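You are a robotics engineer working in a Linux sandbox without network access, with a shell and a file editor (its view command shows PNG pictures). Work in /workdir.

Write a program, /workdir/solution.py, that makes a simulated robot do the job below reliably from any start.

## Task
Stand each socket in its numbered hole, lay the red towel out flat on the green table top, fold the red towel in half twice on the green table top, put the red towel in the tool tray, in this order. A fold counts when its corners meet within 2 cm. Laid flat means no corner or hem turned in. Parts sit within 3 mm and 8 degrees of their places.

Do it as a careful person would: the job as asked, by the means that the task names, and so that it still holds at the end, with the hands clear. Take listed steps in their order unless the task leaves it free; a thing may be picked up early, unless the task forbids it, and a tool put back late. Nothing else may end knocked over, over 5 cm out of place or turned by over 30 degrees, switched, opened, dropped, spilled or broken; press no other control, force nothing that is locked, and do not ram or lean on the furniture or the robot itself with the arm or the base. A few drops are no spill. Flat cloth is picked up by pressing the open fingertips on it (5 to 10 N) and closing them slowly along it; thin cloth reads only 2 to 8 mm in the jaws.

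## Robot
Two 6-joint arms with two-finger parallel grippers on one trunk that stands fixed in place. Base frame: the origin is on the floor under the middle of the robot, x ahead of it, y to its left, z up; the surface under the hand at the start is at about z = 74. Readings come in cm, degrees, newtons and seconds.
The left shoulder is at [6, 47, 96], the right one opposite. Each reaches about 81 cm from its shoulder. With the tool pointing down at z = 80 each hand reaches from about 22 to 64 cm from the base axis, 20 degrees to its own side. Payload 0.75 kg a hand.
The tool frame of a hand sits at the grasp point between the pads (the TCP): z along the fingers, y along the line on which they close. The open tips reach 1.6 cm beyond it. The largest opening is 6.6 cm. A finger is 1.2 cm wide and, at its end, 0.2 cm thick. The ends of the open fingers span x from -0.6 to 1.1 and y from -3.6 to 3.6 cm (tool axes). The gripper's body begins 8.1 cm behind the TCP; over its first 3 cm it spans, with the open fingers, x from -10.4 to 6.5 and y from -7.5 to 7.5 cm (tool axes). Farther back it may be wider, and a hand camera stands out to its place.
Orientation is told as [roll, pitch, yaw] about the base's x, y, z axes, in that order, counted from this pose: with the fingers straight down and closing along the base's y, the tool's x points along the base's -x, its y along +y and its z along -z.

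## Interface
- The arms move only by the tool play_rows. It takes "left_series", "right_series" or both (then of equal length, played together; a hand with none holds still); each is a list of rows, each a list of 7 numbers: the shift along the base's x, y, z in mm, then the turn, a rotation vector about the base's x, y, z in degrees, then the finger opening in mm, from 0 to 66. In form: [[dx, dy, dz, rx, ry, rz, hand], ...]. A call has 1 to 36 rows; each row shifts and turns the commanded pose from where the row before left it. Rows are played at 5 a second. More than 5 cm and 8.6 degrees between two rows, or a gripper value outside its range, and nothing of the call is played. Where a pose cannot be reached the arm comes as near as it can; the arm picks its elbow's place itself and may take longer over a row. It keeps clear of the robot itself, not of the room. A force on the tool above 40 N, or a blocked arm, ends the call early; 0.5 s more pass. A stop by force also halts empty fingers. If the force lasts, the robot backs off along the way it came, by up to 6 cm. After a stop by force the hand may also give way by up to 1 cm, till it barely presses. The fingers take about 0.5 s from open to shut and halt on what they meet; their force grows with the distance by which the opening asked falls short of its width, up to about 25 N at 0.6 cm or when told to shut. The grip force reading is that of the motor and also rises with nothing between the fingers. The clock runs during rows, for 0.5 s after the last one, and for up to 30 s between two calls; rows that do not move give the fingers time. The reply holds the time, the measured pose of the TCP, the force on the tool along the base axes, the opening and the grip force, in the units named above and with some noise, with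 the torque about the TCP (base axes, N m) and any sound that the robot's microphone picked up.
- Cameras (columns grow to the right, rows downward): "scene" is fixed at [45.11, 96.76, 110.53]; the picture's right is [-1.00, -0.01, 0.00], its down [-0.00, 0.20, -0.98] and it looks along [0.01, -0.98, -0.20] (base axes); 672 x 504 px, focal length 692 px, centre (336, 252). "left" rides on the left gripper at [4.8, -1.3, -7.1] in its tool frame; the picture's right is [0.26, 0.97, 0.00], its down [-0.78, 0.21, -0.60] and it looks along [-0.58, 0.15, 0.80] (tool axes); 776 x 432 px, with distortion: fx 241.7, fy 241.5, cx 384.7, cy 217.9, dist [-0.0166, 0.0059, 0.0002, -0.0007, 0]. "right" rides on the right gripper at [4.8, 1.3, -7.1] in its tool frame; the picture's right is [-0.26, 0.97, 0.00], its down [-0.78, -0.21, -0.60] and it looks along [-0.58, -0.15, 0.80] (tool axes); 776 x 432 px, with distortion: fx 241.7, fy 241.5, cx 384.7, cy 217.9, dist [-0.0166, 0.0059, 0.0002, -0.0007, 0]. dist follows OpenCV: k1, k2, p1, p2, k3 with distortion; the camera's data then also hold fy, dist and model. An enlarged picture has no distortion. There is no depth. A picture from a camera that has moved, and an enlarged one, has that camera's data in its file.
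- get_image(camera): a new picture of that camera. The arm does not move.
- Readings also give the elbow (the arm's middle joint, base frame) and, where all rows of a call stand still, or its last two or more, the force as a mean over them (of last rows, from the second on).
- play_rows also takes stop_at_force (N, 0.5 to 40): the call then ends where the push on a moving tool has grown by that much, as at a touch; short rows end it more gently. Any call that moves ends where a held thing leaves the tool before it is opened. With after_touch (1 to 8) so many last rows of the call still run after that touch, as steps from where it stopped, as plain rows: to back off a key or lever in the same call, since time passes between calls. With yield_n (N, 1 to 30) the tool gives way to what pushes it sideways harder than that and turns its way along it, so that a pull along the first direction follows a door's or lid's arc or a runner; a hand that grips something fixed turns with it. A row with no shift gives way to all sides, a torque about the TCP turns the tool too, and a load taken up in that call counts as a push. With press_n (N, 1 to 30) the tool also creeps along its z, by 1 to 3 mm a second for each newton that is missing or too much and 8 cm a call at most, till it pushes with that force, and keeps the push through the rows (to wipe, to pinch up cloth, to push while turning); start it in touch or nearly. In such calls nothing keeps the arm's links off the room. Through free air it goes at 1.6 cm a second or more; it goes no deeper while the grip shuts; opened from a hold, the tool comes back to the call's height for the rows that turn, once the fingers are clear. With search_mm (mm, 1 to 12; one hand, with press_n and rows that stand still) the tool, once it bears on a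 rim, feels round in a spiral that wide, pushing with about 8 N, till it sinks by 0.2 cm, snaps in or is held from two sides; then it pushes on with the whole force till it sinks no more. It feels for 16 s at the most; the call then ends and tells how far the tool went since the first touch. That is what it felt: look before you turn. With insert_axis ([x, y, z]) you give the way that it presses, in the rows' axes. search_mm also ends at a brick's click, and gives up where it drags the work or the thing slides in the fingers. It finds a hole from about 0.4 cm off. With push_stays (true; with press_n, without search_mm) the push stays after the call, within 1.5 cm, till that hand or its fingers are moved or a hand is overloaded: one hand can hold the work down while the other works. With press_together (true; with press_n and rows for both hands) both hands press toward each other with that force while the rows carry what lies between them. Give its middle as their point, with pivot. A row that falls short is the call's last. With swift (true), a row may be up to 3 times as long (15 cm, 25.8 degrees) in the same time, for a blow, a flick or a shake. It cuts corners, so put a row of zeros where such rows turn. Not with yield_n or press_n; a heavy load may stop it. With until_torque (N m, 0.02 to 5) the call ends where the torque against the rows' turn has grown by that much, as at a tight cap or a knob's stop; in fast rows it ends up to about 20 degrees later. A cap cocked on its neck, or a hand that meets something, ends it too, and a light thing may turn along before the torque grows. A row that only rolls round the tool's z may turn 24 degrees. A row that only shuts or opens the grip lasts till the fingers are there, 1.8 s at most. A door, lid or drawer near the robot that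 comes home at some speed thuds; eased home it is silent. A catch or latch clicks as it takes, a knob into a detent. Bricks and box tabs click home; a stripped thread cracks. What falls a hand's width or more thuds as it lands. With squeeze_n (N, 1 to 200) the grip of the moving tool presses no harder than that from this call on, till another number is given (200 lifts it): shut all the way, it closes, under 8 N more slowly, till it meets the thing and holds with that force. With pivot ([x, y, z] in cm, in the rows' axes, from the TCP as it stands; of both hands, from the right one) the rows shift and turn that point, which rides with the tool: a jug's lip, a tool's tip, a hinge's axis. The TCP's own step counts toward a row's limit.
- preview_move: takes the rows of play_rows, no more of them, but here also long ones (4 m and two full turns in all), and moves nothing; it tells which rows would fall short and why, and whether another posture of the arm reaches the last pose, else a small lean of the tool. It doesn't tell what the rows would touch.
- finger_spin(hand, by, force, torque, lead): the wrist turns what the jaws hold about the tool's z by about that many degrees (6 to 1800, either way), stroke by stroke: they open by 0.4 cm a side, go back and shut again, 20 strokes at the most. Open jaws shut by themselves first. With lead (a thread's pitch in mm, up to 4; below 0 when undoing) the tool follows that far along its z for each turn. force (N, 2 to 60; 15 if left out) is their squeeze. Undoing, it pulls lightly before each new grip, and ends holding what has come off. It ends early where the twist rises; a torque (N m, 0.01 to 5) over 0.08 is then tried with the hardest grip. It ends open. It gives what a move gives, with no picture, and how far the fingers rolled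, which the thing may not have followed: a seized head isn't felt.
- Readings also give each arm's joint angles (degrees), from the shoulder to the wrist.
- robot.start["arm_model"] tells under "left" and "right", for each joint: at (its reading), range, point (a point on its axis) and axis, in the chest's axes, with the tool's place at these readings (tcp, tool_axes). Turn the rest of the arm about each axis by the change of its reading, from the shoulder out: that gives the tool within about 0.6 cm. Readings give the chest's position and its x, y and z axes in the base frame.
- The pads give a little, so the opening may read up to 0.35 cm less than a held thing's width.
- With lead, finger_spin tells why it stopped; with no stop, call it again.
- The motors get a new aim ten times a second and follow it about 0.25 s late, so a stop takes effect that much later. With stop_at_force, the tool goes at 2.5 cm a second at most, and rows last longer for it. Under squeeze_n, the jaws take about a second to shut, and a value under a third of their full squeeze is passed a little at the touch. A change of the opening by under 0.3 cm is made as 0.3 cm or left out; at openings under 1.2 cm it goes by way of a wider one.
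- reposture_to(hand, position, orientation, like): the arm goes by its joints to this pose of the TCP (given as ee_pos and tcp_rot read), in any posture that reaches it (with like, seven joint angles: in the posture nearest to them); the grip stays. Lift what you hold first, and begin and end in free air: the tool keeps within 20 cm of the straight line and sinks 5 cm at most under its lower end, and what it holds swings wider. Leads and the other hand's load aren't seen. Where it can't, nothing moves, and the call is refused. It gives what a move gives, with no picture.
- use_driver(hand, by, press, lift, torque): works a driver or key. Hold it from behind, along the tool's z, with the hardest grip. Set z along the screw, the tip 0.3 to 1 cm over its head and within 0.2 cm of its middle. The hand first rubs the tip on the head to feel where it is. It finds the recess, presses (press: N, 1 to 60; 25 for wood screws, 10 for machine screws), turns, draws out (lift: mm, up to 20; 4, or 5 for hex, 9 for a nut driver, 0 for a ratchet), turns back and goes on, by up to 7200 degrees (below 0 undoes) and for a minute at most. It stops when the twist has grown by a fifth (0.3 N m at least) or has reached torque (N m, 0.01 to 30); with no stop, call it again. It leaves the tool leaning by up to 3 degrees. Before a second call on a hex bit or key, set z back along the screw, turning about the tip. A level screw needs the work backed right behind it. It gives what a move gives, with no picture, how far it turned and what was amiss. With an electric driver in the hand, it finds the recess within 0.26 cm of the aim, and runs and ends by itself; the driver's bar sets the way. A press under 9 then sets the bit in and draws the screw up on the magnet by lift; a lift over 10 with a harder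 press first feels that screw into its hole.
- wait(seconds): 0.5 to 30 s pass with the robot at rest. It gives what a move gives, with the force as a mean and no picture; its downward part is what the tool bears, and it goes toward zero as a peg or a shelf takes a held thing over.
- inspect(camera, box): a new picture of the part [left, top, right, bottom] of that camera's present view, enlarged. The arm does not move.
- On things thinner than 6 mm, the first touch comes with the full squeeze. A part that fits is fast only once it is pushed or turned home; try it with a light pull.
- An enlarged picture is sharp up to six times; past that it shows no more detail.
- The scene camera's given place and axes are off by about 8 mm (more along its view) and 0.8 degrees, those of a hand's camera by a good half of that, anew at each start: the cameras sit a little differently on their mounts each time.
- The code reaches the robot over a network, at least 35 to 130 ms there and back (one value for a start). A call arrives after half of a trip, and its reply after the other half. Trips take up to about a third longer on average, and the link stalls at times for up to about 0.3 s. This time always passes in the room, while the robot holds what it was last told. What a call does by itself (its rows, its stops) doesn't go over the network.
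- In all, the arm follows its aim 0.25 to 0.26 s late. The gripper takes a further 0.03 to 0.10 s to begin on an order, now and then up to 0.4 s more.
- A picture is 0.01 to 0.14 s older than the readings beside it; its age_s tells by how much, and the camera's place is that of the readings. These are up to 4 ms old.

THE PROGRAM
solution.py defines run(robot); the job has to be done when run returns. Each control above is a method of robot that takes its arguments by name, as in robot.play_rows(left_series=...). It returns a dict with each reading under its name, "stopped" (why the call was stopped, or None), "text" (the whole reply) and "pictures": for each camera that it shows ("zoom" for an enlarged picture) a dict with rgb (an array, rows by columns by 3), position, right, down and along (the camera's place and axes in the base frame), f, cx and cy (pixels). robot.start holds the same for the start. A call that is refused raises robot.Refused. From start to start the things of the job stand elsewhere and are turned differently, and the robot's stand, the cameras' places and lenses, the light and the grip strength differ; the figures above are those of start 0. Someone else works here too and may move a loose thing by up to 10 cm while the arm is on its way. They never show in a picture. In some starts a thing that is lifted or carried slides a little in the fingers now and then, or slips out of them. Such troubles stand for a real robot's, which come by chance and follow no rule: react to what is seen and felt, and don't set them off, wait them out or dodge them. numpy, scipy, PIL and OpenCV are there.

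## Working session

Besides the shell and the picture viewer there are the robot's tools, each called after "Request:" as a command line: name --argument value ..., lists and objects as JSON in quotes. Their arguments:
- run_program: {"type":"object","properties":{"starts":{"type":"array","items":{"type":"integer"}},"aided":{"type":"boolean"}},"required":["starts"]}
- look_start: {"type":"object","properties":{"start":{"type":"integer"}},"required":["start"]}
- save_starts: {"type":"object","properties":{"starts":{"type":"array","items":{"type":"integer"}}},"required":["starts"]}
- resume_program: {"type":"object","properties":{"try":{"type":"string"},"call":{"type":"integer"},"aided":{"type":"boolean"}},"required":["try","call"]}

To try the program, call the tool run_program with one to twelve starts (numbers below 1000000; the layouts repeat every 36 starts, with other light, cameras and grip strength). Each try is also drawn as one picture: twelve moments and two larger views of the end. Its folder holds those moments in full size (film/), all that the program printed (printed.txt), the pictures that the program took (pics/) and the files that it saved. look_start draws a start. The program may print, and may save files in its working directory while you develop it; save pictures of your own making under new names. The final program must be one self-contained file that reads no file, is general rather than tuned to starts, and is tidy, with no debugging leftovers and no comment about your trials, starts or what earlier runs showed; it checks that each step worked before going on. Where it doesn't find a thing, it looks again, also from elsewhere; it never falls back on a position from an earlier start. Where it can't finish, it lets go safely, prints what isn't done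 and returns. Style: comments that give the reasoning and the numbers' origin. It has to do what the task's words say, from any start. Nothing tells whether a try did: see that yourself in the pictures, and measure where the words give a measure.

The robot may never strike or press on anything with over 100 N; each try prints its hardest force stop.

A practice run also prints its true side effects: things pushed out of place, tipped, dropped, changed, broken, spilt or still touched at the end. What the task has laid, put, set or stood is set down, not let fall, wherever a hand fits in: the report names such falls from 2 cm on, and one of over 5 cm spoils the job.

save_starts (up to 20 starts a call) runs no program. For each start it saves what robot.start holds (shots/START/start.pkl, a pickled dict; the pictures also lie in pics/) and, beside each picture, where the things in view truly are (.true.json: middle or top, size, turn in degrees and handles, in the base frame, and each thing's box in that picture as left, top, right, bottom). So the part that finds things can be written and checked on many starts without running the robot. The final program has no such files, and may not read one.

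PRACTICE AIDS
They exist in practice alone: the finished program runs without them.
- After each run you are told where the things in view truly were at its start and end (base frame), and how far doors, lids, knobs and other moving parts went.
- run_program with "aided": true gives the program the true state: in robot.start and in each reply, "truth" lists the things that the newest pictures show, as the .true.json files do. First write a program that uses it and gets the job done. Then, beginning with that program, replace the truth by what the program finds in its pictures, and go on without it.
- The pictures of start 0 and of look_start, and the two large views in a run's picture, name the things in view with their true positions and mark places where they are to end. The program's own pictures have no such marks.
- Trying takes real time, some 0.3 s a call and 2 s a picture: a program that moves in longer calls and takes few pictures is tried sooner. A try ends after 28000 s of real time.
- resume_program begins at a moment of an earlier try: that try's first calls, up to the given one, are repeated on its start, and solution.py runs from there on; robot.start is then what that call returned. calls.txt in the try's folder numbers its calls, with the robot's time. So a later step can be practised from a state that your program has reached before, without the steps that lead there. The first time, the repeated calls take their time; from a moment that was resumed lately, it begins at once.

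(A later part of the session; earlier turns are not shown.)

```bash
cd /workdir/dev; cat p1_core.py
```

```text
"""Sockets into their block; then the towel: laid flat, folded twice and put in the tray.

Lengths are in cm in the base frame and angles in radians, unless a name says otherwise.
"""
import itertools

import cv2
import numpy as np
from scipy import ndimage, optimize
from scipy.spatial.transform import Rotation

TABLE = 74.0                  # height of the table top (robot description)
UP = np.array([0.0, 0.0, 1.0])
DEG = np.pi / 180
FULL_OPEN = 6.6               # largest opening of the jaws
TIP = 1.6                     # the fingertips reach this far beyond the TCP


class Trouble(Exception):
    """A step cannot be done; the message says which."""


# ---------------------------------------------------------------------------- geometry

def turn(vector):
    """Rotation matrix of a rotation vector."""
    return cv2.Rodrigues(np.asarray(vector, float))[0]


def turn_of(matrix):
    """Rotation vector of a rotation matrix."""
    return Rotation.from_matrix(matrix).as_rotvec()


def about_y(angle):
    c, s = np.cos(angle), np.sin(angle)
    return np.array([[c, 0, s], [0, 1, 0], [-s, 0, c]])


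def about_z(angle):
    c, s = np.cos(angle), np.sin(angle)
    return np.array([[c, -s, 0], [s, c, 0], [0, 0, 1]])


def hand_axes(heading, tilt=0.0):
    """Tool axes with level jaws, the fingers leaning from straight down by tilt toward heading."""
    return about_z(heading) @ about_y(np.pi - tilt)


def wrap(angle):
    return (angle + np.pi) % (2 * np.pi) - np.pi


def norm(vector):
    return np.linalg.norm(vector, axis=-1)


def unit(vector):
    return vector / np.maximum(norm(vector), 1e-9)[..., None]


def direction(angle):
    return np.array([np.cos(angle), np.sin(angle)])


def bearing(vector):
    return np.arctan2(vector[1], vector[0])


def left_of(vector):
    return np.array([-vector[1], vector[0]])


def at_height(points, z):
    """Points of the plan view (x, y), given the height z."""
    points = np.asarray(points, float)[..., :2]
    return np.concatenate([points, np.full(points.shape[:-1] + (1,), z)], -1)


def between(a, b, share):
    """The pose that lies this share of the way from pose a to pose b; a pose is (place, axes)."""
    return a[0] + share * (b[0] - a[0]), turn(share * turn_of(b[1] @ a[1].T)) @ a[1]


# ---------------------------------------------------------------------------- arms

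# Link lengths and the crank in the upper arm, from the joint points of arm_model.
UPPER_ARM, FOREARM, HAND, CRANK = 30.585, 30.0, 19.97, 11.23 * DEG
MOVING_JOINTS = [0, 1, 3, 4, 5, 6]      # the third of the seven joints that are read is a dummy
# Half the dead band of each joint: a joint that turns back stands still until its aim has moved
# by twice this. Measured by stepping the tool to and fro and comparing aim and reading.
DEAD_BAND = np.array([0.12, 0.5, 0.45, 0.05, 0.12, 0.05]) * DEG
# To lift the arm, the shoulder needs this much more for each cm that the hand is out.
LIFT_BAND = np.array([0, 0.03, 0, 0, 0, 0]) * DEG
# Corners of the hand in the tool's axes, from the robot description: the bases of the fingers,
# the bracket on its back, the camera, and the wrist.
HAND_CORNERS = np.array([[x, side * y, z] for side in (-1, 1) for x, y, z in (
    (-1.5, 7.0, -8.1), (1.5, 7.0, -8.1), (-1.5, 7.0, -11.1), (1.5, 7.0, -11.1), (-10.4, 2.5, -8.1),
    (-10.4, 2.5, -13.0), (6.5, 3.5, -7.0), (6.5, 3.5, -11.1), (4.0, 4.0, -22.0), (-4.0, 4.0, -22.0))])
# The same parts as balls of 4 cm radius, for keeping the two hands apart.
HAND_BALLS = np.array([[0, 0, -1], [0, 3.5, -9.5], [0, -3.5, -9.5], [-7, 0, -10.5], [3, 0, -9], [0, 0, -15], [0, 0, -20]])


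class Arm:
    """Kinematics of one arm. Its joint readings are off by constant angles, and its camera sits
    a little off its given place; calibrate() finds both, and all poses here are true ones."""

    def __init__(self, name, start):
        model = start["arm_model"][name]
        self.name = name
        self.side = 1 if name == "left" else -1
        self.shoulder = np.array(model["point"][1]) + start["chest position"]
        self.range = np.array(model["range"])[MOVING_JOINTS] * DEG
        # The left arm counts its three rolling joints the other way round.
        self.signs = np.array([-self.side, 1, 1, -self.side, 1, -self.side])
        self.read = np.array(model["at"])[MOVING_JOINTS] * DEG * self.signs
        place, axes = self.forward(self.read)
        picture = start["pictures"][name]
        self.given_mount = (axes.T @ (picture["position"] - place), axes.T @ picture_axes(picture))
        self.balance = colour_balance(picture["rgb"])
        self.errors = np.zeros(12)      # joint offsets, then shift and turn of the camera
        self.lead = np.zeros(6)         # how far each joint's aim is ahead of the joint
        self.asked = FULL_OPEN
        self.opening = start[name + "_opening"]
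        self.force = np.zeros(3)

    def forward(self, q):
        upper, fore = q[1] + CRANK, q[1] + q[2]
        out = UPPER_ARM * np.sin(upper) + FOREARM * np.sin(fore)
        up = UPPER_ARM * np.cos(upper) + FOREARM * np.cos(fore)
        axes = about_z(q[0]) @ about_y(fore) @ about_z(q[3]) @ about_y(q[4]) @ about_z(q[5])
        wrist = self.shoulder + [out * np.cos(q[0]), out * np.sin(q[0]), up]
        return wrist + HAND * axes[:, 2], axes

    def inverse(self, pose, near=None):
        """Joint angles with the elbow up; a pose out of reach gives a straight elbow."""
        place, axes = pose
        wrist = place - HAND * axes[:, 2] - self.shoulder
        span = norm(wrist)
        bend = np.arccos(np.clip((span ** 2 - UPPER_ARM ** 2 - FOREARM ** 2)
                                 / (2 * UPPER_ARM * FOREARM), -1, 1))
        upper = (np.arctan2(np.hypot(wrist[0], wrist[1]), wrist[2])
                 - np.arctan2(FOREARM * np.sin(bend), UPPER_ARM + FOREARM * np.cos(bend)))
        waist = bearing(wrist)
        m = (about_z(waist) @ about_y(upper + bend)).T @ axes
        q = np.array([waist, upper - CRANK, bend + CRANK, np.arctan2(m[1, 2], m[0, 2]),
                      np.arccos(np.clip(m[2, 2], -1, 1)), np.arctan2(m[2, 1], -m[2, 0])])
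        if near is None:
            return q
        # The wrist has a second, flipped posture; an arm under way stays in the nearer one.
        flipped = q * [1, 1, 1, 1, -1, 1] + [0, 0, 0, np.pi, 0, np.pi]
        return near + min(wrap(q - near), wrap(flipped - near), key=norm)

    def margin(self, pose):
        """The angle by which the joints stay inside their useful ranges at this pose. The elbow
        keeps 14 degrees off straight and the wrist 15, as small steps need large turns there."""
        q = self.inverse(pose) - self.errors[:6]
        low, high = self.range.T.copy()
        low[2], low[4] = CRANK + 14 * DEG, 15 * DEG
        low[3], high[3] = -100 * DEG, 100 * DEG
        return min((q - low).min(), (high - q).min()) - 2 * DEG

    def pose(self):
        return self.forward(self.read + self.errors[:6])

    def tip(self):
        place, axes = self.pose()
        return place + TIP * axes[:, 2]

    def camera(self, read, errors=None):
        errors = self.errors if errors is None else errors
        place, axes = self.forward(read + errors[:6])
        shift, mount = self.given_mount
        return place + axes @ (shift + errors[6:9]), axes @ turn(errors[9:]) @ mount

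    def radial(self, point):
        """The heading from the shoulder to a point."""
        return bearing(np.asarray(point)[:2] - self.shoulder[:2])

    def within_band(self, lead, joints):
        out = norm(self.forward(joints)[0][:2] - self.shoulder[:2])
        return np.clip(lead, -DEAD_BAND - LIFT_BAND * out, DEAD_BAND)

    def take(self, reply, aim=None):
        """Note a reply's readings. aim: the last row's joint angles and their lead."""
        name = self.name
        axes = Rotation.from_euler("xyz", reply[name + "_tcp_rot"], degrees=True).as_matrix()
        coarse = np.array(reply[name + "_joint angles"])[MOVING_JOINTS] * DEG * self.signs
        fine = self.inverse((np.array(reply[name + "_ee_pos"]), axes @ hand_axes(0)), coarse)
        # The pose is read more finely than the joints, but fixes them badly near a singularity.
        read = fine if np.abs(fine - coarse).max() < 0.4 * DEG else coarse
        joints, lead = aim or (self.read, self.lead)
        # A joint that has followed its aim is at the edge of its band, wherever it came to rest.
        followed = (read - self.read) * np.sign(lead) > 0.15 * DEG
        lead = np.where(followed & (np.abs(lead) >= DEAD_BAND), lead, joints + lead - read)
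        if "commanded pose is now the measured one" in (reply.get("stopped") or ""):
            lead = np.zeros(6)
        self.lead, self.read = self.within_band(lead, read), read
        self.opening = reply[name + "_opening"]
        self.force = np.array(reply[name + "_wrist_force"])

    def rows(self, poses):
        """Rows that lead through these poses, each joint's aim led across its dead band."""
        path = [self.read]
        for pose in poses:
            path.append(self.inverse(pose, path[-1] + self.errors[:6]) - self.errors[:6])
        # A joint is worth leading across its band only where it has a tenth of a degree to go.
        moving = np.ptp(path, axis=0) > 0.1 * DEG
        lead, rows = self.lead, []
        before = self.forward(self.read + lead)
        for joints, goal in zip(path, path[1:]):
            lead = self.within_band(lead + 20 * moving * (goal - joints), goal)
            after = self.forward(goal + lead)
            rows.append((np.r_[10 * (after[0] - before[0]), turn_of(after[1] @ before[1].T) / DEG], (goal, lead)))
            before = after
        return rows

    def steered(self, point, target, axes):
        """The pose near axes that takes a point of the hand (in the tool's axes) to target with
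        the elbow still. In a short way down the elbow hardly turns, so its dead band would show in
        full as a side step; the wrist, with half the band and half the lever, stands in for it."""
        joints = self.read + self.errors[:6]

        def pose(steps):
            return self.forward(joints + np.insert(steps, 2, 0))

        def misfit(steps):
            place, turned = pose(steps)
            return np.r_[(place + turned @ point - target) / 0.01, turn_of(turned @ axes.T) / DEG]

        return pose(optimize.least_squares(misfit, np.zeros(5)).x)

    def dipped(self, depth):
        """The pose that lies depth lower by a turn of the shoulder alone."""
        out = norm(self.pose()[0][:2] - self.shoulder[:2])
        return self.forward(self.read + self.errors[:6] + [0, depth / out, 0, 0, 0, 0])


class Rig:
    """The robot: moves, grips and pictures, all in true poses."""

    def __init__(self, robot):
        self.robot = robot
        self.left, self.right = Arm("left", robot.start), Arm("right", robot.start)
        self.arms = (self.left, self.right)
        self.wall = -np.inf             # y of the wall at the table's right end, once it is seen
        self.front = None               # x of the table's near edge, likewise

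    def wall_gap(self, pose):
        return (pose[0] + HAND_CORNERS @ pose[1].T)[:, 1].min() - self.wall

    def fits(self, arm, *poses):
        """How freely an arm takes these poses: its least margin, where a cm beyond the first to
        the wall counts like 5 degrees in a joint. Below zero it cannot take them."""
        return min(min(arm.margin(pose), (self.wall_gap(pose) - 1) * 5 * DEG) for pose in poses)

    @staticmethod
    def hand_gap(left, right):
        a, b = (place + HAND_BALLS @ axes.T for place, axes in (left, right))
        return norm(a[:, None] - b).min() - 8

    def way(self, start, goal, height):
        """Waypoints that rise to height, cross over, keeping off the wall, and come down."""
        ends = [(at_height(place, max(place[2], height)), axes) for place, axes in (start, goal)]
        across = [between(*ends, share) for share in np.linspace(0, 1, 7)]
        across[1:-1] = [(place + [0, max(0, 1.5 - self.wall_gap((place, axes))), 0], axes) for place, axes in across[1:-1]]
        return across + [goal]

    def travel(self, arm, goal, height=84.0, **options):
        return self.go(arm, *self.way(arm.pose(), goal, height), **options)

    def play(self, rows, openings, **options):
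        """Play rows ({arm: [(step, aim), ...]}) with an opening for each; True if none stopped."""
        count = len(next(iter(rows.values())))
        for first in range(0, count, 36):
            part = slice(first, first + 36)
            series = {arm.name + "_series": [[*map(float, step), 10 * float(opening)] for
                                             (step, _), opening in zip(rows[arm][part], openings[arm][part])]
                      for arm in rows}
            reply = self.robot.play_rows(**series, **options)
            for arm in self.arms:
                arm.take(reply, rows[arm][part][-1][1] if arm in rows else None)
            for arm in rows:
                arm.asked = openings[arm][part][-1]
            if reply["stopped"] or any("out of reach" in key for key in reply):
                return False
        return True

    def move(self, paths, speed=16.0, openings=None, rest=0, **options):
        """Move arms together along their waypoints ({arm: [pose, ...]}, equally many), at up to
        speed (cm/s), easing in and out; then stand for rest rows."""
        paths = {arm: [arm.pose()] + list(path) for arm, path in paths.items()}
        # Legs are timed by the slower hand; 30 degrees a second stays inside a row's limit.
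        legs = np.max([[max(norm(b[0] - a[0]) / speed, norm(turn_of(b[1] @ a[1].T)) / (30 * DEG))
                        for a, b in zip(path, path[1:])] for path in paths.values()], axis=0)
        marks = np.r_[0, np.cumsum(legs + 1e-6)]
        count = int(np.ceil(marks[-1] * 5))
        pace = np.ones(1) if count <= 1 else np.r_[0.5, np.ones(count - 1), 0.35]
        where = np.interp(np.cumsum(pace) / pace.sum() * marks[-1], marks, np.arange(len(marks)))
        where = np.r_[where, np.full(rest, where[-1])]
        legs = np.minimum(where.astype(int), len(marks) - 2)
        rows = {arm: arm.rows([between(path[i], path[i + 1], w - i) for i, w in zip(legs, where)])
                for arm, path in paths.items()}
        rows = within_row_limits(rows)
        count = len(next(iter(rows.values())))
        openings = {arm: [(openings or {}).get(arm, arm.asked)] * count for arm in paths}
        return self.play(rows, openings, **options)

    def go(self, arm, *path, opening=None, **options):
        return self.move({arm: path}, openings=None if opening is None else {arm: opening}, **options)

    def settle(self, goals, within=0.15, tries=3):
        """Correct what friction left of the last move, until each TCP is at its goal."""
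        for _ in range(tries):
            off = {arm: [goal] for arm, goal in goals.items() if norm(arm.pose()[0] - goal[0]) > within}
            if not off:
                return True
            self.move(off, speed=5)
        return all(norm(arm.pose()[0] - goal[0]) <= 2 * within for arm, goal in goals.items())

    def jaws(self, openings, **options):
        """Stand still and take the jaws through these openings ({arm: [cm, ...]})."""
        rows = {arm: [(np.zeros(6), None)] * len(steps) for arm, steps in openings.items()}
        return self.play(rows, openings, **options)

    def look(self, arm):
        return View(self.robot.get_image(camera=arm.name)["pictures"][arm.name], arm)


def within_row_limits(rows):
    """Split the rows that would pass the limit of 5 cm and 8.6 degrees."""
    split = {arm: [] for arm in rows}
    for group in zip(*rows.values()):
        parts = 1 + int(max(max(norm(step[:3]) / 49, norm(step[3:]) / 8.5) for step, _ in group))
        for arm, (step, aim) in zip(rows, group):
            split[arm] += [(step / parts, aim)] * parts
    return split


# ---------------------------------------------------------------------------- pictures

def picture_axes(picture):
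    u, _, vt = np.linalg.svd(np.array([picture["right"], picture["down"], picture["along"]]).T)
    return u @ vt


def hsv(rgb):
    """Hue in degrees (-180 to 180, red at 0), saturation and brightness (0 to 1)."""
    smooth = cv2.GaussianBlur(rgb.astype(np.float32) / 255, (0, 0), 0.7)
    hue, saturation, value = cv2.split(cv2.cvtColor(smooth, cv2.COLOR_RGB2HSV))
    return np.where(hue > 180, hue - 360, hue), saturation, value


def colour_balance(rgb):
    """Gains that undo a camera's colour cast, by giving the table top one fixed green."""
    hue, saturation, value = hsv(rgb)
    table = (hue > 75) & (saturation > 0.2) & (value > 0.15)
    if table.mean() < 0.01:
        return np.ones(3)
    return np.array([0.70, 1.0, 0.76]) / np.median(rgb[table] / np.maximum(rgb[table][:, 1:2], 1), axis=0)


class Plan:
    """A grid over the table, onto which pictures are redrawn as if seen from straight above.
    Rows run along x and columns along y."""

    def __init__(self, low, high, cell):
        self.low, self.cell = np.array(low, float), cell
        self.points = np.stack(np.meshgrid(np.arange(low[0], high[0], cell),
                                           np.arange(low[1], high[1], cell), indexing="ij"), -1)

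    @classmethod
    def around(cls, centre, radius, cell):
        return cls(np.asarray(centre)[:2] - radius, np.asarray(centre)[:2] + radius, cell)

    def place(self, row_column):
        return self.low + self.cell * np.asarray(row_column, float)

    def sample(self, image, points):
        index = (np.asarray(points)[..., :2] - self.low) / self.cell
        return ndimage.map_coordinates(image.astype(np.float32), np.moveaxis(index, -1, 0), order=1)


class View:
    """A hand camera's picture. It keeps the joint readings, so its pose follows the calibration."""

    def __init__(self, picture, arm):
        self.arm, self.rgb, self.opening = arm, picture["rgb"], arm.opening
        self.focal = np.array([picture["f"], picture.get("fy", picture["f"])])
        self.centre = np.array([picture["cx"], picture["cy"]])
        self.dist = np.array(picture.get("dist", np.zeros(5)), float)
        self.read = arm.read

    def pose(self):
        return self.arm.camera(self.read)

    def pixels(self, points):
        """Where points appear; those behind the camera are put far outside the picture."""
        place, axes = self.pose()
        local = (points - place) @ axes
        depth = np.maximum(local[..., 2], 1e-3)
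        x, y = local[..., 0] / depth, local[..., 1] / depth
        r2 = np.minimum(x * x + y * y, 6)
        k1, k2, p1, p2, k3 = self.dist
        gain = 1 + r2 * (k1 + r2 * (k2 + r2 * k3))
        bent = np.stack([x * gain + 2 * p1 * x * y + p2 * (r2 + 2 * x * x),
                         y * gain + 2 * p2 * x * y + p1 * (r2 + 2 * y * y)], -1)
        return np.where(local[..., 2:] > 0.5, bent * self.focal + self.centre, -1e4)

    def sights(self, pixels):
        """Lines of sight through pixels, in the camera's axes, with depth 1."""
        matrix = np.array([[self.focal[0], 0, self.centre[0]], [0, self.focal[1], self.centre[1]], [0, 0, 1]])
        flat = cv2.undistortPoints(np.array(pixels, float).reshape(-1, 1, 2), matrix, self.dist)
        return at_height(flat.reshape(-1, 2), 1.0)

    def from_above(self, plan, z, image=None):
        """The picture (or an image of its size) redrawn on the level z."""
        pixels = self.pixels(at_height(plan.points, z)).astype(np.float32)
        return cv2.remap(self.rgb if image is None else image, pixels, None, cv2.INTER_LINEAR)

    def sees(self, plan, z, slant):
        """Which points of a plan lie no farther out than slant times the camera's height over z."""
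        camera = self.pose()[0]
        return norm(plan.points - camera[:2]) < slant * (camera[2] - z)

    def colours(self):
        return hsv(self.rgb * self.arm.balance)

    def green(self):
        hue, saturation, value = self.colours()
        return ((hue > 75) | (hue < -175)) & (saturation > 0.16) & (value > 0.07)

    def red(self):
        hue, saturation, value = self.colours()
        return (hue > -25) & (hue < 17) & (saturation > 0.35) & (value > 0.06)


def disc(radius):
    size = 2 * int(round(radius)) + 1
    return cv2.getStructuringElement(cv2.MORPH_ELLIPSE, (size, size))


# ---------------------------------------------------------------------------- calibration

def table_marks(view):
    """Stains of the table top in a view: their places, lines of sight and SIFT descriptors."""
    camera = view.pose()[0]
    # Beyond 2.4 times the camera's height (25 degrees above the table) the stains smear.
    reach = min(2.4 * (camera[2] - TABLE), 50)
    plan = Plan.around(camera, reach, 0.15)
    green = view.from_above(plan, TABLE, view.green().astype(np.uint8))
    green = cv2.morphologyEx(green, cv2.MORPH_CLOSE, disc(3)) & (norm(plan.points - camera[:2]) < reach)
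    green = cv2.erode(green, disc(4))
    weight = green.astype(np.float32)
    light = np.log(view.from_above(plan, TABLE)[..., 1].astype(np.float32) + 5)
    # Taking out the local mean takes out shadows and the exposure.
    light -= cv2.blur(light * weight, (35, 35)) / (cv2.blur(weight, (35, 35)) + 1e-3)
    image = np.clip(128 + 400 * light * weight, 0, 255).astype(np.uint8)
    keys, descriptors = cv2.SIFT_create(1200, contrastThreshold=0.02).detectAndCompute(image, green)
    if len(keys) < 12:
        return None
    places = plan.place([key.pt[::-1] for key in keys])
    return places, view.sights(view.pixels(at_height(places, TABLE))), descriptors


def shared_marks(a, b):
    """Lines of sight of up to 60 stains that two views both show."""
    pairs = np.array([(m.queryIdx, m.trainIdx) for m, n in cv2.BFMatcher().knnMatch(a[2], b[2], k=2)
                      if m.distance < 0.8 * n.distance]).reshape(-1, 2)
    # 6 degrees of error in both views part a stain's two places by less than 14 cm.
    pairs = pairs[norm(a[0][pairs[:, 0]] - b[0][pairs[:, 1]]) < 14]
    if len(pairs) < 12:
        return None
    _, good = cv2.findHomography(a[0][pairs[:, 0]], b[0][pairs[:, 1]], cv2.RANSAC, 0.25)
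    if good is None or good.sum() < 12:
        return None
    pairs = pairs[good.ravel() > 0]
    pairs = pairs[np.linspace(0, len(pairs) - 1, min(60, len(pairs))).astype(int)]
    return a[1][pairs[:, 0]], b[1][pairs[:, 1]]


class Calibration:
    """Finds both arms' errors: with the right ones, every stain of the table top lies at one and
    the same place in all pictures that show it."""

    # Expected sizes of the errors, from the robot description: joints, camera shift, camera turn.
    SPREAD = np.tile([3 * DEG] * 6 + [0.6] * 3 + [0.5 * DEG] * 3, 2)

    def __init__(self, rig):
        self.arms, self.views, self.marks, self.links = rig.arms, [], [], []
        self.doubt = np.diag(self.SPREAD ** 2)

    def add(self, view):
        marks = table_marks(view)
        if marks is None:
            return
        for other, known in enumerate(self.marks):
            shared = shared_marks(marks, known)
            if shared is not None:
                self.links.append((len(self.views), other, *shared))
        self.views.append(view)
        self.marks.append(marks)

    def misfit(self, errors):
        """In pixels, how far each stain seen in one view falls from where the other view has it."""
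        own = dict(zip(self.arms, errors.reshape(2, 12)))
        poses = [view.arm.camera(view.read, own[view.arm]) for view in self.views]
        misses = []
        for i, j, a, b in self.links:
            for (p, axes), (q, other_axes), here, there in ((poses[i], poses[j], a, b), (poses[j], poses[i], b, a)):
                rays = here @ axes.T
                local = (p + rays * (TABLE - p[2]) / rays[:, 2:] - q) @ other_axes
                misses.append(local[:, :2] / local[:, 2:] - there[:, :2])
        return np.concatenate(misses) * self.views[0].focal[0]

    def solve(self):
        """Gauss-Newton steps that trust large misses less and less; gives the median miss."""
        if not self.links:
            return np.inf
        errors = np.concatenate([arm.errors for arm in self.arms])
        for _ in range(10):
            miss = self.misfit(errors)
            scale = max(1.0, 2 * np.median(norm(miss)))
            weight = np.repeat(1 / (1 + (norm(miss) / scale) ** 2), 2)
            slopes = np.array([(self.misfit(errors + step) - miss).ravel() / 1e-3
                               for step in np.diag(1e-3 * self.SPREAD)])
            normal = (slopes * weight) @ slopes.T + np.eye(24)
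            step = np.linalg.solve(normal, slopes @ (weight * miss.ravel()) + errors / self.SPREAD)
            errors = errors - step * self.SPREAD
            if np.abs(step).max() < 0.01:
                break
        for arm, own in zip(self.arms, errors.reshape(2, 12)):
            arm.errors = own
        self.doubt = np.linalg.inv(normal) * np.outer(self.SPREAD, self.SPREAD)
        return np.median(norm(self.misfit(errors)))
```

```bash
cd /workdir/dev; ./build.sh p1_core.py p2_vision.py p3_sockets.py p4_towel.py hooks.py e13.py
```

```text
1837 lines
```

```bash
cd /workdir/dev; cat p3_sockets.py
```

```text
from p2_vision import *  # dev


# ---------------------------------------------------------------------------- the first look round

def looking(arm, place, tilt=0, roll=0):
    """A pose that leans out from the shoulder by tilt and is rolled about the fingers (degrees).
    The camera looks 36 degrees ahead of the fingers, so at a tilt of -25 it sees almost straight down."""
    place = np.array(place, float)
    return place, hand_axes(arm.radial(place), tilt * DEG) @ about_z(roll * DEG)


def survey(rig):
    """Look over the table with both hands and calibrate them; gives the right hand's views.
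    The poses differ in reach, tilt and roll, so that the error of every joint shows."""
    tour = [(((38, 14, 95), -20, 0), ((45, -46, 95), -25, 0)),
            (((50, 18, 90), 15, 50), ((38, -44, 93), -15, -30)),
            (((42, 22, 88), -15, -50), ((55, -47, 95), -20, 0)),
            (((55, 22, 87), 20, 0), ((66, -44, 90), 20, 25)),
            (((46, 20, 90), 0, 0), ((52, -24, 90), 15, -55)),
            (((34, 30, 96), -10, 0), ((42, -2, 88), 5, 40))]
    calibration = Calibration(rig)
    views = []
    for stops in tour:
        rig.move({arm: [looking(arm, *stop)] for arm, stop in zip(rig.arms, stops)}, rest=2)
        views += [rig.look(arm) for arm in rig.arms]
    for view in views:
        calibration.add(view)
    miss = calibration.solve()
    note('calibration', miss, len(calibration.links), *[a.errors for a in rig.arms])  # dev
    keep('errors', [a.errors for a in rig.arms])  # dev
    rig.wall, rig.front = find_wall(views[1::2]), find_front(views)
    note('wall', rig.wall, rig.front)  # dev
    return views[1::2]


# ---------------------------------------------------------------------------- the sockets

TILTS = np.array([15, 20, 25, 30, 35, 40]) * DEG     # beyond 40 the camera comes down on the sockets
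HEADINGS = np.arange(-90, 91, 10) * DEG
# The fingers cross a socket's axis 0.6 below its top and end 0.8 beyond it. That leaves them
# half a cm over the block when the socket is home.
GRIP_HEIGHT = SOCKET_HEIGHT - 0.6
CARRY_HEIGHT = 81.2         # of a carried socket's foot: the arm may sag by 1.8, and sockets reach to 78.8
EASY_REACH = 66.5           # from the shoulder; with a tilt of 35 degrees this leaves 4 cm in hand
# Where to aim in turn, outward and sideways from a hole's middle. Chamfer and play catch a socket
# within 0.15, and a picture tells distance worse than direction.
HOLE_AIMS = [(0, 0), (-0.13, 0), (0.13, 0), (0, 0.12), (0, -0.12), (-0.26, 0), (0.26, 0), (0, 0)]


def gripping(foot, axes):
    return foot + GRIP_HEIGHT * UP - (TIP - 0.8) * axes[:, 2], axes


def hooking(place, axes, depth=1.2):
    """The pose with the shut fingertips this deep in a hole, through the middle of its mouth."""
    return at_height(place, BLOCK_TOP) + (depth / -axes[2, 2] - TIP) * axes[:, 2], axes


class Sockets:
    """Stands the sockets in the block, with the right hand. Holes that are out of reach or too
    near the wall are brought nearer: the fingertips, shut in an empty hole, slide the block, and
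    slide it back before the last holes are filled."""

    def __init__(self, rig, views):
        self.rig, self.arm = rig, rig.right
        self.empty = list(range(5))
        self.towel = find_red(views, Plan(BENCH_LOW, BENCH_HIGH, 1.0))
        self.tray, self.standing = None, {}
        self.read_tray(views[:3])
        self.block = find_block(views[2:5], self.empty)
        self.home = None            # where the block is to end
        self.grip = None            # the held socket's foot and axis, in the tool's axes

    # ------------------------------------------------------------ looking

    def read_tray(self, views):
        """Tell the sockets in the tray apart by their widths; the jaws check this later."""
        tray = find_tray(views)
        self.tray = self.tray if tray is None else tray
        found = [] if self.tray is None else find_sockets(views, self.tray)
        cost = np.array([[(circle[2] + 0.12 - SOCKET_WIDTHS[i]) ** 2 for circle in found] for i in self.empty])
        self.standing = {self.empty[row]: at_height(found[column], TRAY_FLOOR)
                         for row, column in zip(*optimize.linear_sum_assignment(cost))}
        note('tray', self.tray, 'standing', self.standing, 'found', *found)  # dev

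    def look_from(self, stops):
        views = []
        for place, tilt, roll in stops:
            place = at_height(np.maximum(place[:2], [30, self.rig.wall + 13]), place[2])
            self.rig.travel(self.arm, looking(self.arm, place, tilt, roll), rest=2,
                            opening=FULL_OPEN if self.grip is None else None)
            views.append(self.rig.look(self.arm))
        return views

    def look_at_tray(self):
        middle = np.array([42, -47]) if self.tray is None else self.tray[:2]
        self.read_tray(self.look_from([(at_height(middle + shift, 93), tilt, roll) for shift, tilt, roll in
                                       (((6, 2), -25, 0), ((-2, 4), -15, -25), ((9, -3), -20, 20))]))

    def look_at_block(self):
        """Find the block anew: from just short of where it should be, then from farther off. If
        someone has moved it, its home has moved with it."""
        middle = np.array([68, -45]) if self.block is None else self.block[:2]
        out = middle - self.arm.shoulder[:2]
        near = self.arm.shoulder[:2] + unit(out) * min(norm(out) - 7, 61)
        views = []
        for stops in ([(at_height(near, 90), 15, 0)],
                      [(at_height(near + [-5, 7], 93), 0, -20), (at_height(near + [-5, -7], 93), 0, 20)],
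                      [((52, -22, 93), 0, -30), ((50, -48, 96), -15, 0)]):
            views += self.look_from(stops)
            block = find_block(views, self.empty)
            if block is not None:
                self.block = block
                return
        raise Trouble("the socket block was not found")

    def follow_block(self):
        """Find a block that is not where it was left. Someone has moved it, and so its home."""
        before = self.block
        self.look_at_block()
        if norm(self.block[:2] - before[:2]) > 2:
            self.home = self.home + self.block[:2] - before[:2]

    # ------------------------------------------------------------ what the arm can reach

    def headings(self, foot, tilt):
        """The headings at which a socket standing here can be held and lifted, the best first."""
        def ease(heading):
            axes = hand_axes(heading, tilt)
            return self.rig.fits(self.arm, gripping(foot, axes), gripping(at_height(foot, CARRY_HEIGHT), axes))

        eases = {heading: ease(heading) for heading in HEADINGS}
        return sorted((heading for heading in HEADINGS if eases[heading] > 0),
                      key=lambda heading: 0.05 * abs(heading - self.arm.radial(foot)) - min(eases[heading], 8 * DEG))

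    def seat(self, index, shift=0):
        return at_height(placed(self.block, HOLES[index]) + shift, BLOCK_TOP - HOLE_DEPTH)

    def reaches(self, index, shift=0, tilts=TILTS[:-1]):
        return any(self.headings(self.seat(index, shift), tilt) for tilt in tilts[::-1])

    def choose_grip(self, foot, seat):
        """Axes for picking up and for setting down. They share their tilt, so the socket arrives
        upright; the least tilt that will do gives the camera the best view of the hole."""
        for tilt in TILTS:
            for there, here in itertools.product(self.headings(seat, tilt)[:3], self.headings(foot, tilt)):
                start, goal = (gripping(at_height(place, CARRY_HEIGHT), hand_axes(heading, tilt))
                               for place, heading in ((foot, here), (seat, there)))
                if min(self.arm.margin(pose) for pose in self.rig.way(start, goal, 0)) > 0:
                    return start[1], goal[1]
        return None

    # ------------------------------------------------------------ sliding the block

    def clearance(self, shift):
        """The gaps that the shifted block leaves: to wall or towel, and to the tray."""
        block = self.block + np.r_[shift, np.zeros(4)]
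        edge = placed(block, border(BLOCK_SIZE, 2.0))
        return (min(edge[:, 1].min() - self.rig.wall, beyond(block, BLOCK_SIZE, self.towel).min(initial=9) + 1.5),
                beyond(self.tray, TRAY_SIZE, edge).min())

    def fetching_shift(self, holes):
        """The shift that brings these holes within easy reach. The block stays off wall and towel;
        only where it must, it nudges the tray, by no more than 3 of the 5 cm that are allowed."""
        least, best = min(1.0, self.clearance(np.zeros(2))[0] - 0.05), (np.inf, None)
        for step in ring(1.0, 24):
            for shift in np.arange(17)[:, None] * step:
                gap, tray_gap = self.clearance(shift)
                if gap < least or tray_gap < -3:
                    break
                places = placed(self.block, HOLES[holes]) + shift
                far = norm(places - self.arm.shoulder[:2]).max() - EASY_REACH
                cost = (max(far, 0) + 2 * max(far - 3, 0) + max(self.rig.wall + 8 - places[:, 1].min(), 0)
                        + 1.5 * max(1.5 - tray_gap, 0) + 0.1 * norm(shift))
                best = min(best, (cost, shift), key=lambda choice: choice[0])
        return best[1]

    def hook_path(self, index, shift):
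        """Places and axes for sliding the block by a hole, each with the least tilt that reaches."""
        places = placed(self.block, HOLES[index]) + np.linspace(0, 1, 2 + int(norm(shift) / 5))[:, None] * shift
        for swing in np.array([0, -20, -40]) * DEG:
            heading = self.arm.radial(places[0]) + swing
            axes = [next((hand_axes(heading, tilt) for tilt in np.r_[TILTS, 45 * DEG] if self.rig.fits(
                self.arm, *[hooking(place, hand_axes(heading, tilt), depth) for depth in (1.2, -3.5)]) > 0), None)
                for place in places]
            if all(each is not None for each in axes):
                return places, axes
        return None

    def slide_block(self, shift):
        """Slide the block, and look where it has got to. The fingers wedge in the hole, so the block
        hardly turns; still, a hole on the line of the slide and ahead of the middle is best."""
        rig, arm = self.rig, self.arm

        def lever(index):
            along, across = own(np.r_[self.block[:2], bearing(shift)], placed(self.block, HOLES[index]))
            return abs(across) - 0.3 * along

        for index in sorted(self.empty, key=lever):
            path = self.hook_path(index, shift)
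            if path is not None:
                break
        else:
            return False
        places, axes = path
        note('slide', index, shift, 'from', self.block, 'tilts', [int(np.arccos(-a[2, 2]) / DEG + .5) for a in axes])  # dev
        rig.travel(arm, hooking(places[0], axes[0], -3.5), opening=0.0, rest=1)
        seen, length = refine_block(rig.look(arm), self.block, self.empty)
        note('slide look', seen, length)  # dev
        if length < 8:
            self.follow_block()
            return True
        places = places + placed(seen, HOLES[index]) - places[0]
        rig.go(arm, hooking(places[0], axes[0], -1.0), speed=6)
        rig.go(arm, hooking(places[0], axes[0]), speed=3)
        note('hooked', arm.tip(), hooking(places[0], axes[0])[0] - arm.pose()[0])  # dev
        if arm.tip()[2] < seen[3] - 0.5:
            for place, turned in zip(places[1:], axes[1:]):
                rig.go(arm, hooking(place, turned), speed=5)
                note('slid', arm.tip(), hooking(place, turned)[0] - arm.pose()[0], arm.force)  # dev
            self.block = seen + np.r_[shift, np.zeros(4)]
        self.withdraw(5)
        self.look_at_block()
        note('slid to', self.block)  # dev
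        return True

    def slide_home(self):
        """Slide the block back as far as its empty holes stay within reach."""
        way = self.home - self.block[:2]
        for share in np.arange(1, 0, -0.05):
            if norm(share * way) < 1.5:
                return False
            if all(self.reaches(index, share * way) for index in self.empty) and self.slide_block(share * way):
                return True

    def withdraw(self, distance):
        place, axes = self.arm.pose()
        self.rig.go(self.arm, (place + distance * unit(UP - axes[:, 2]), axes), speed=8)

    # ------------------------------------------------------------ one socket

    def holding(self, index):
        """The pads give, so the jaws read a mm less than the socket's width."""
        return abs(self.arm.opening + 0.1 - SOCKET_WIDTHS[index]) < 0.3

    def held(self):
        place, axes = self.arm.pose()
        return place + axes @ self.grip[0], axes @ self.grip[1]

    def note_grip(self, foot, axis):
        place, axes = self.arm.pose()
        self.grip = axes.T @ (foot - place), axes.T @ axis

    def close_on(self, index, foot, axis):
        """Shut the jaws on a socket and measure how it sits in them."""
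        self.rig.jaws({self.arm: [0.0, 0.0]})
        place, axes = self.arm.pose()
        # Shutting has drawn the socket to the middle between the jaws.
        foot = foot - axes[:, 1] * ((foot + GRIP_HEIGHT * axis - place) @ axes[:, 1])
        foot, axis, share = refine_socket(self.rig.look(self.arm), foot, axis, SOCKET_WIDTHS[index],
                                          np.array([0.12, 0.12, 0.04, 0.008]))
        self.note_grip(foot, axis)
        note('in hand', self.arm.opening, *self.grip, share)  # dev

    def let_go(self, index):
        self.rig.jaws({self.arm: [SOCKET_WIDTHS[index] + 1.4] * 2})
        self.grip = None

    def pick(self, index, axes):
        """Grip a socket and lift it; True if it is in the hand then."""
        rig, arm, width = self.rig, self.arm, SOCKET_WIDTHS[index]
        foot = self.standing.pop(index)
        rig.travel(arm, gripping(foot + 4.5 * UP, axes), opening=width + 2.6, rest=1)
        tops = [top for top in socket_tops(rig.look(arm), foot[2] + SOCKET_HEIGHT) if norm(top[:2] - foot[:2]) < 1.5]
        note('pick', index, foot, 'seen', *tops)  # dev
        if not tops:
            return False
        foot = at_height(tops[0], foot[2])
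        rig.go(arm, gripping(foot + 1.5 * UP, axes), speed=8)
        rig.go(arm, gripping(foot, axes), speed=4)
        rig.settle({arm: gripping(foot, axes)}, within=0.3, tries=2)
        foot, _, share = refine_socket(rig.look(arm), foot, UP, width, np.array([0.25, 0.25, 0.08, 1e-3]))
        note('at socket', arm.pose()[0] - gripping(foot, axes)[0], share)  # dev
        self.close_on(index, foot, UP)
        gripped = int(np.abs(SOCKET_WIDTHS - 0.1 - arm.opening).argmin())
        if gripped != index or not self.holding(index):
            if self.holding(gripped) and gripped in self.standing:
                self.standing[index], self.standing[gripped] = self.standing[gripped], foot
            self.let_go(max(index, gripped))
            self.withdraw(4)
            return False
        place, turned = arm.pose()
        rig.go(arm, (place + (CARRY_HEIGHT - foot[2]) * UP, turned), speed=10)
        return self.holding(index)

    def check_grip(self, view, index):
        """Measure the socket in the hand again; widely, if the picture shows that it has slid."""
        same, slid = (refine_socket(view, *self.held(), SOCKET_WIDTHS[index], np.array(spread))
                      for spread in ([0.05, 0.05, 0.05, 0.008], [0.3, 0.3, 0.4, 0.1]))
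        note('check grip', same[0] - self.held()[0], same[2], slid[0] - self.held()[0], slid[1], slid[2])  # dev
        self.note_grip(*(slid if slid[2] > same[2] + 0.08 else same)[:2])

    def from_hole(self, index):
        return self.held()[0] - block_points(self.block, HOLES[index])

    def over_hole(self, index, axes, height):
        """The pose near axes that holds the socket upright, its foot this high over its hole."""
        axes = turn(np.cross(axes @ self.grip[1], UP)) @ axes
        return block_points(self.block, HOLES[index]) + height * UP - axes @ self.grip[0], axes

    def steer(self, index, offset, **options):
        """Take the socket's foot to this offset from the mouth of its hole."""
        axes = self.over_hole(index, self.arm.pose()[1], 0)[1]
        target = block_points(self.block, HOLES[index]) + offset
        self.rig.go(self.arm, self.arm.steered(self.grip[0], target, axes), speed=3, **options)
        note('steer', offset, self.from_hole(index), self.arm.force)  # dev

    def enter(self, index, aim):
        """Line the socket up just over its hole and dip it in; True if it has entered.
        The dip is the shoulder's alone: it is on its way down already, so no dead band shows, and
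        a socket that lands on the rim stays there, pressed with a few newtons."""
        arm = self.arm
        out = unit(at_height(self.held()[0] - arm.shoulder, 0))
        lean = (arm.shoulder[2] - BLOCK_TOP) / norm(self.held()[0][:2] - arm.shoulder[:2])

        def on_arc(height):
            return (aim[0] + lean * height) * out + aim[1] * np.cross(UP, out) + height * UP

        for height in (0.9, 0.5, 0.4, 0.35, 0.3):
            now = self.from_hole(index)
            if now[2] > max(height, 0.5) + 0.15 or norm(now - on_arc(now[2])) > 0.05:
                self.steer(index, on_arc(min(height, now[2] - 0.05)))
        self.rig.go(arm, arm.dipped(self.from_hole(index)[2] + 0.85), speed=2, rest=1)
        note('dip', aim, self.from_hole(index), arm.force)  # dev
        return self.from_hole(index)[2] < -0.35

    def push_home(self, index):
        """Lower an entered socket until it sinks no more, let go and look; True if it is seated."""
        for _ in range(3):
            before = self.from_hole(index)
            self.steer(index, np.r_[before[:2], -HOLE_DEPTH - 0.4], rest=1)
            if self.from_hole(index)[2] < max(0.3 - HOLE_DEPTH, before[2] - 9) or self.from_hole(index)[2] > before[2] - 0.1:
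                break
        if self.from_hole(index)[2] > 0.7 - HOLE_DEPTH:
            return False
        foot, axis = self.held()
        self.let_go(index)
        view = self.rig.look(self.arm)
        seat = at_height(foot, self.block[3] - HOLE_DEPTH)
        down, up = (refine_socket(view, *guess, SOCKET_WIDTHS[index], np.array([0.1, 0.1, 0.1, 0.02]), hidden=HOLE_DEPTH)
                    for guess in ((seat, UP), (foot, axis)))
        foot, axis, _ = up if up[2] > down[2] + 0.1 else down
        note('seated', down[0] - seat, down[2], up[0] - seat, up[1], up[2])  # dev
        if foot[2] < seat[2] + 0.4:
            return True
        self.close_on(index, foot, axis)
        return False

    def insert(self, index, axes):
        """Bring the held socket over its hole and lower it in; True once it is seated.
        Socket and hole are measured in the same picture, so the arm's own errors drop out."""
        rig, arm = self.rig, self.arm
        height = CARRY_HEIGHT - BLOCK_TOP
        rig.travel(arm, self.over_hole(index, axes, height), height=0)
        for aim in HOLE_AIMS:
            if not self.holding(index):
                return False
            if self.from_hole(index)[2] > 3:
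                rig.go(arm, self.over_hole(index, axes, 2.4), speed=8, rest=1)
            view = rig.look(arm)
            self.check_grip(view, index)
            block, length = refine_block(view, np.r_[self.block[:3], self.level], self.empty)
            note('over hole', block, length)  # dev
            if length < 9:
                self.follow_block()
                if not self.reaches(index, tilts=TILTS):
                    return False
                rig.travel(arm, self.over_hole(index, axes, height), height=0)
                continue
            self.block = block
            note('foot', self.from_hole(index))  # dev
            if norm(self.from_hole(index)[:2]) > 0.7:
                rig.go(arm, self.over_hole(index, axes, 1.8), speed=5)
                note('again', self.from_hole(index))  # dev
            if self.enter(index, aim) and self.push_home(index):
                return True
            place, turned = arm.pose()
            rig.go(arm, (place + (1.6 - self.from_hole(index)[2]) * UP, turned), speed=4, rest=1)
        return False

    def place(self, index):
        grips = self.choose_grip(self.standing[index], self.seat(index))
        note('PLACE', index, grips and [int(np.arccos(-a[2, 2]) / DEG + .5) for a in grips], grips and [int(bearing(a[:, 2]) / DEG) for a in grips], 'R', norm(self.seat(index)[:2] - self.arm.shoulder[:2]))  # dev
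        if grips is None:
            raise Trouble("no grip takes the %d socket to its hole" % SOCKET_NAMES[index])
        foot, self.level = self.standing[index], self.block[3]
        if self.pick(index, grips[0]) and self.insert(index, grips[1]):
            self.empty.remove(index)
        elif self.grip is not None and self.holding(index):
            self.put_back(index, foot, grips[0])
        else:
            note('LOST', index, TRUTH.get(['thirteen', 'seventeen', 'nineteen', 'twenty-two', 'twenty-seven'][index] + ' millimetre socket'))  # dev
            self.grip = None
            return
        self.withdraw(4.5)

    def put_back(self, index, foot, axes):
        """Stand the held socket where it was taken from."""
        axes = turn(np.cross(axes @ self.grip[1], UP)) @ axes
        place = foot - axes @ self.grip[0]
        self.rig.travel(self.arm, (place + 2.5 * UP, axes), height=place[2] + CARRY_HEIGHT - foot[2])
        self.rig.go(self.arm, (place - 0.2 * UP, axes), speed=3, rest=1)
        self.standing[index] = at_height(self.held()[0], foot[2])
        self.let_go(index)

    def run(self):
        if self.block is None:
            self.look_at_block()
        self.home = self.block[:2]
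        slides = looks = 0
        for _ in range(30):
            if not self.empty:
                return
            # Farthest first, so that no socket stands between the camera and the next hole.
            order = sorted(self.empty, key=lambda i: -norm(self.seat(i)[:2] - self.arm.shoulder[:2]))
            # The last hole stays empty for sliding the block back.
            awkward = [i for i in order if not self.reaches(i, self.home - self.block[:2])][:len(order) - 1]
            wanted = awkward or order
            if slides < 8 and not awkward and norm(self.home - self.block[:2]) > 2.5 and self.slide_home():
                slides += 1
            elif slides < 8 and not self.reaches(wanted[0]) and self.fetch(wanted):
                slides += 1
            elif wanted[0] in self.standing:
                self.place(wanted[0])
            elif looks < 4:
                self.look_at_tray()
                looks += 1
            else:
                raise Trouble("socket not found")

    def fetch(self, holes):
        shift = self.fetching_shift(holes)
        return norm(shift) > 0.5 and self.slide_block(shift)
```

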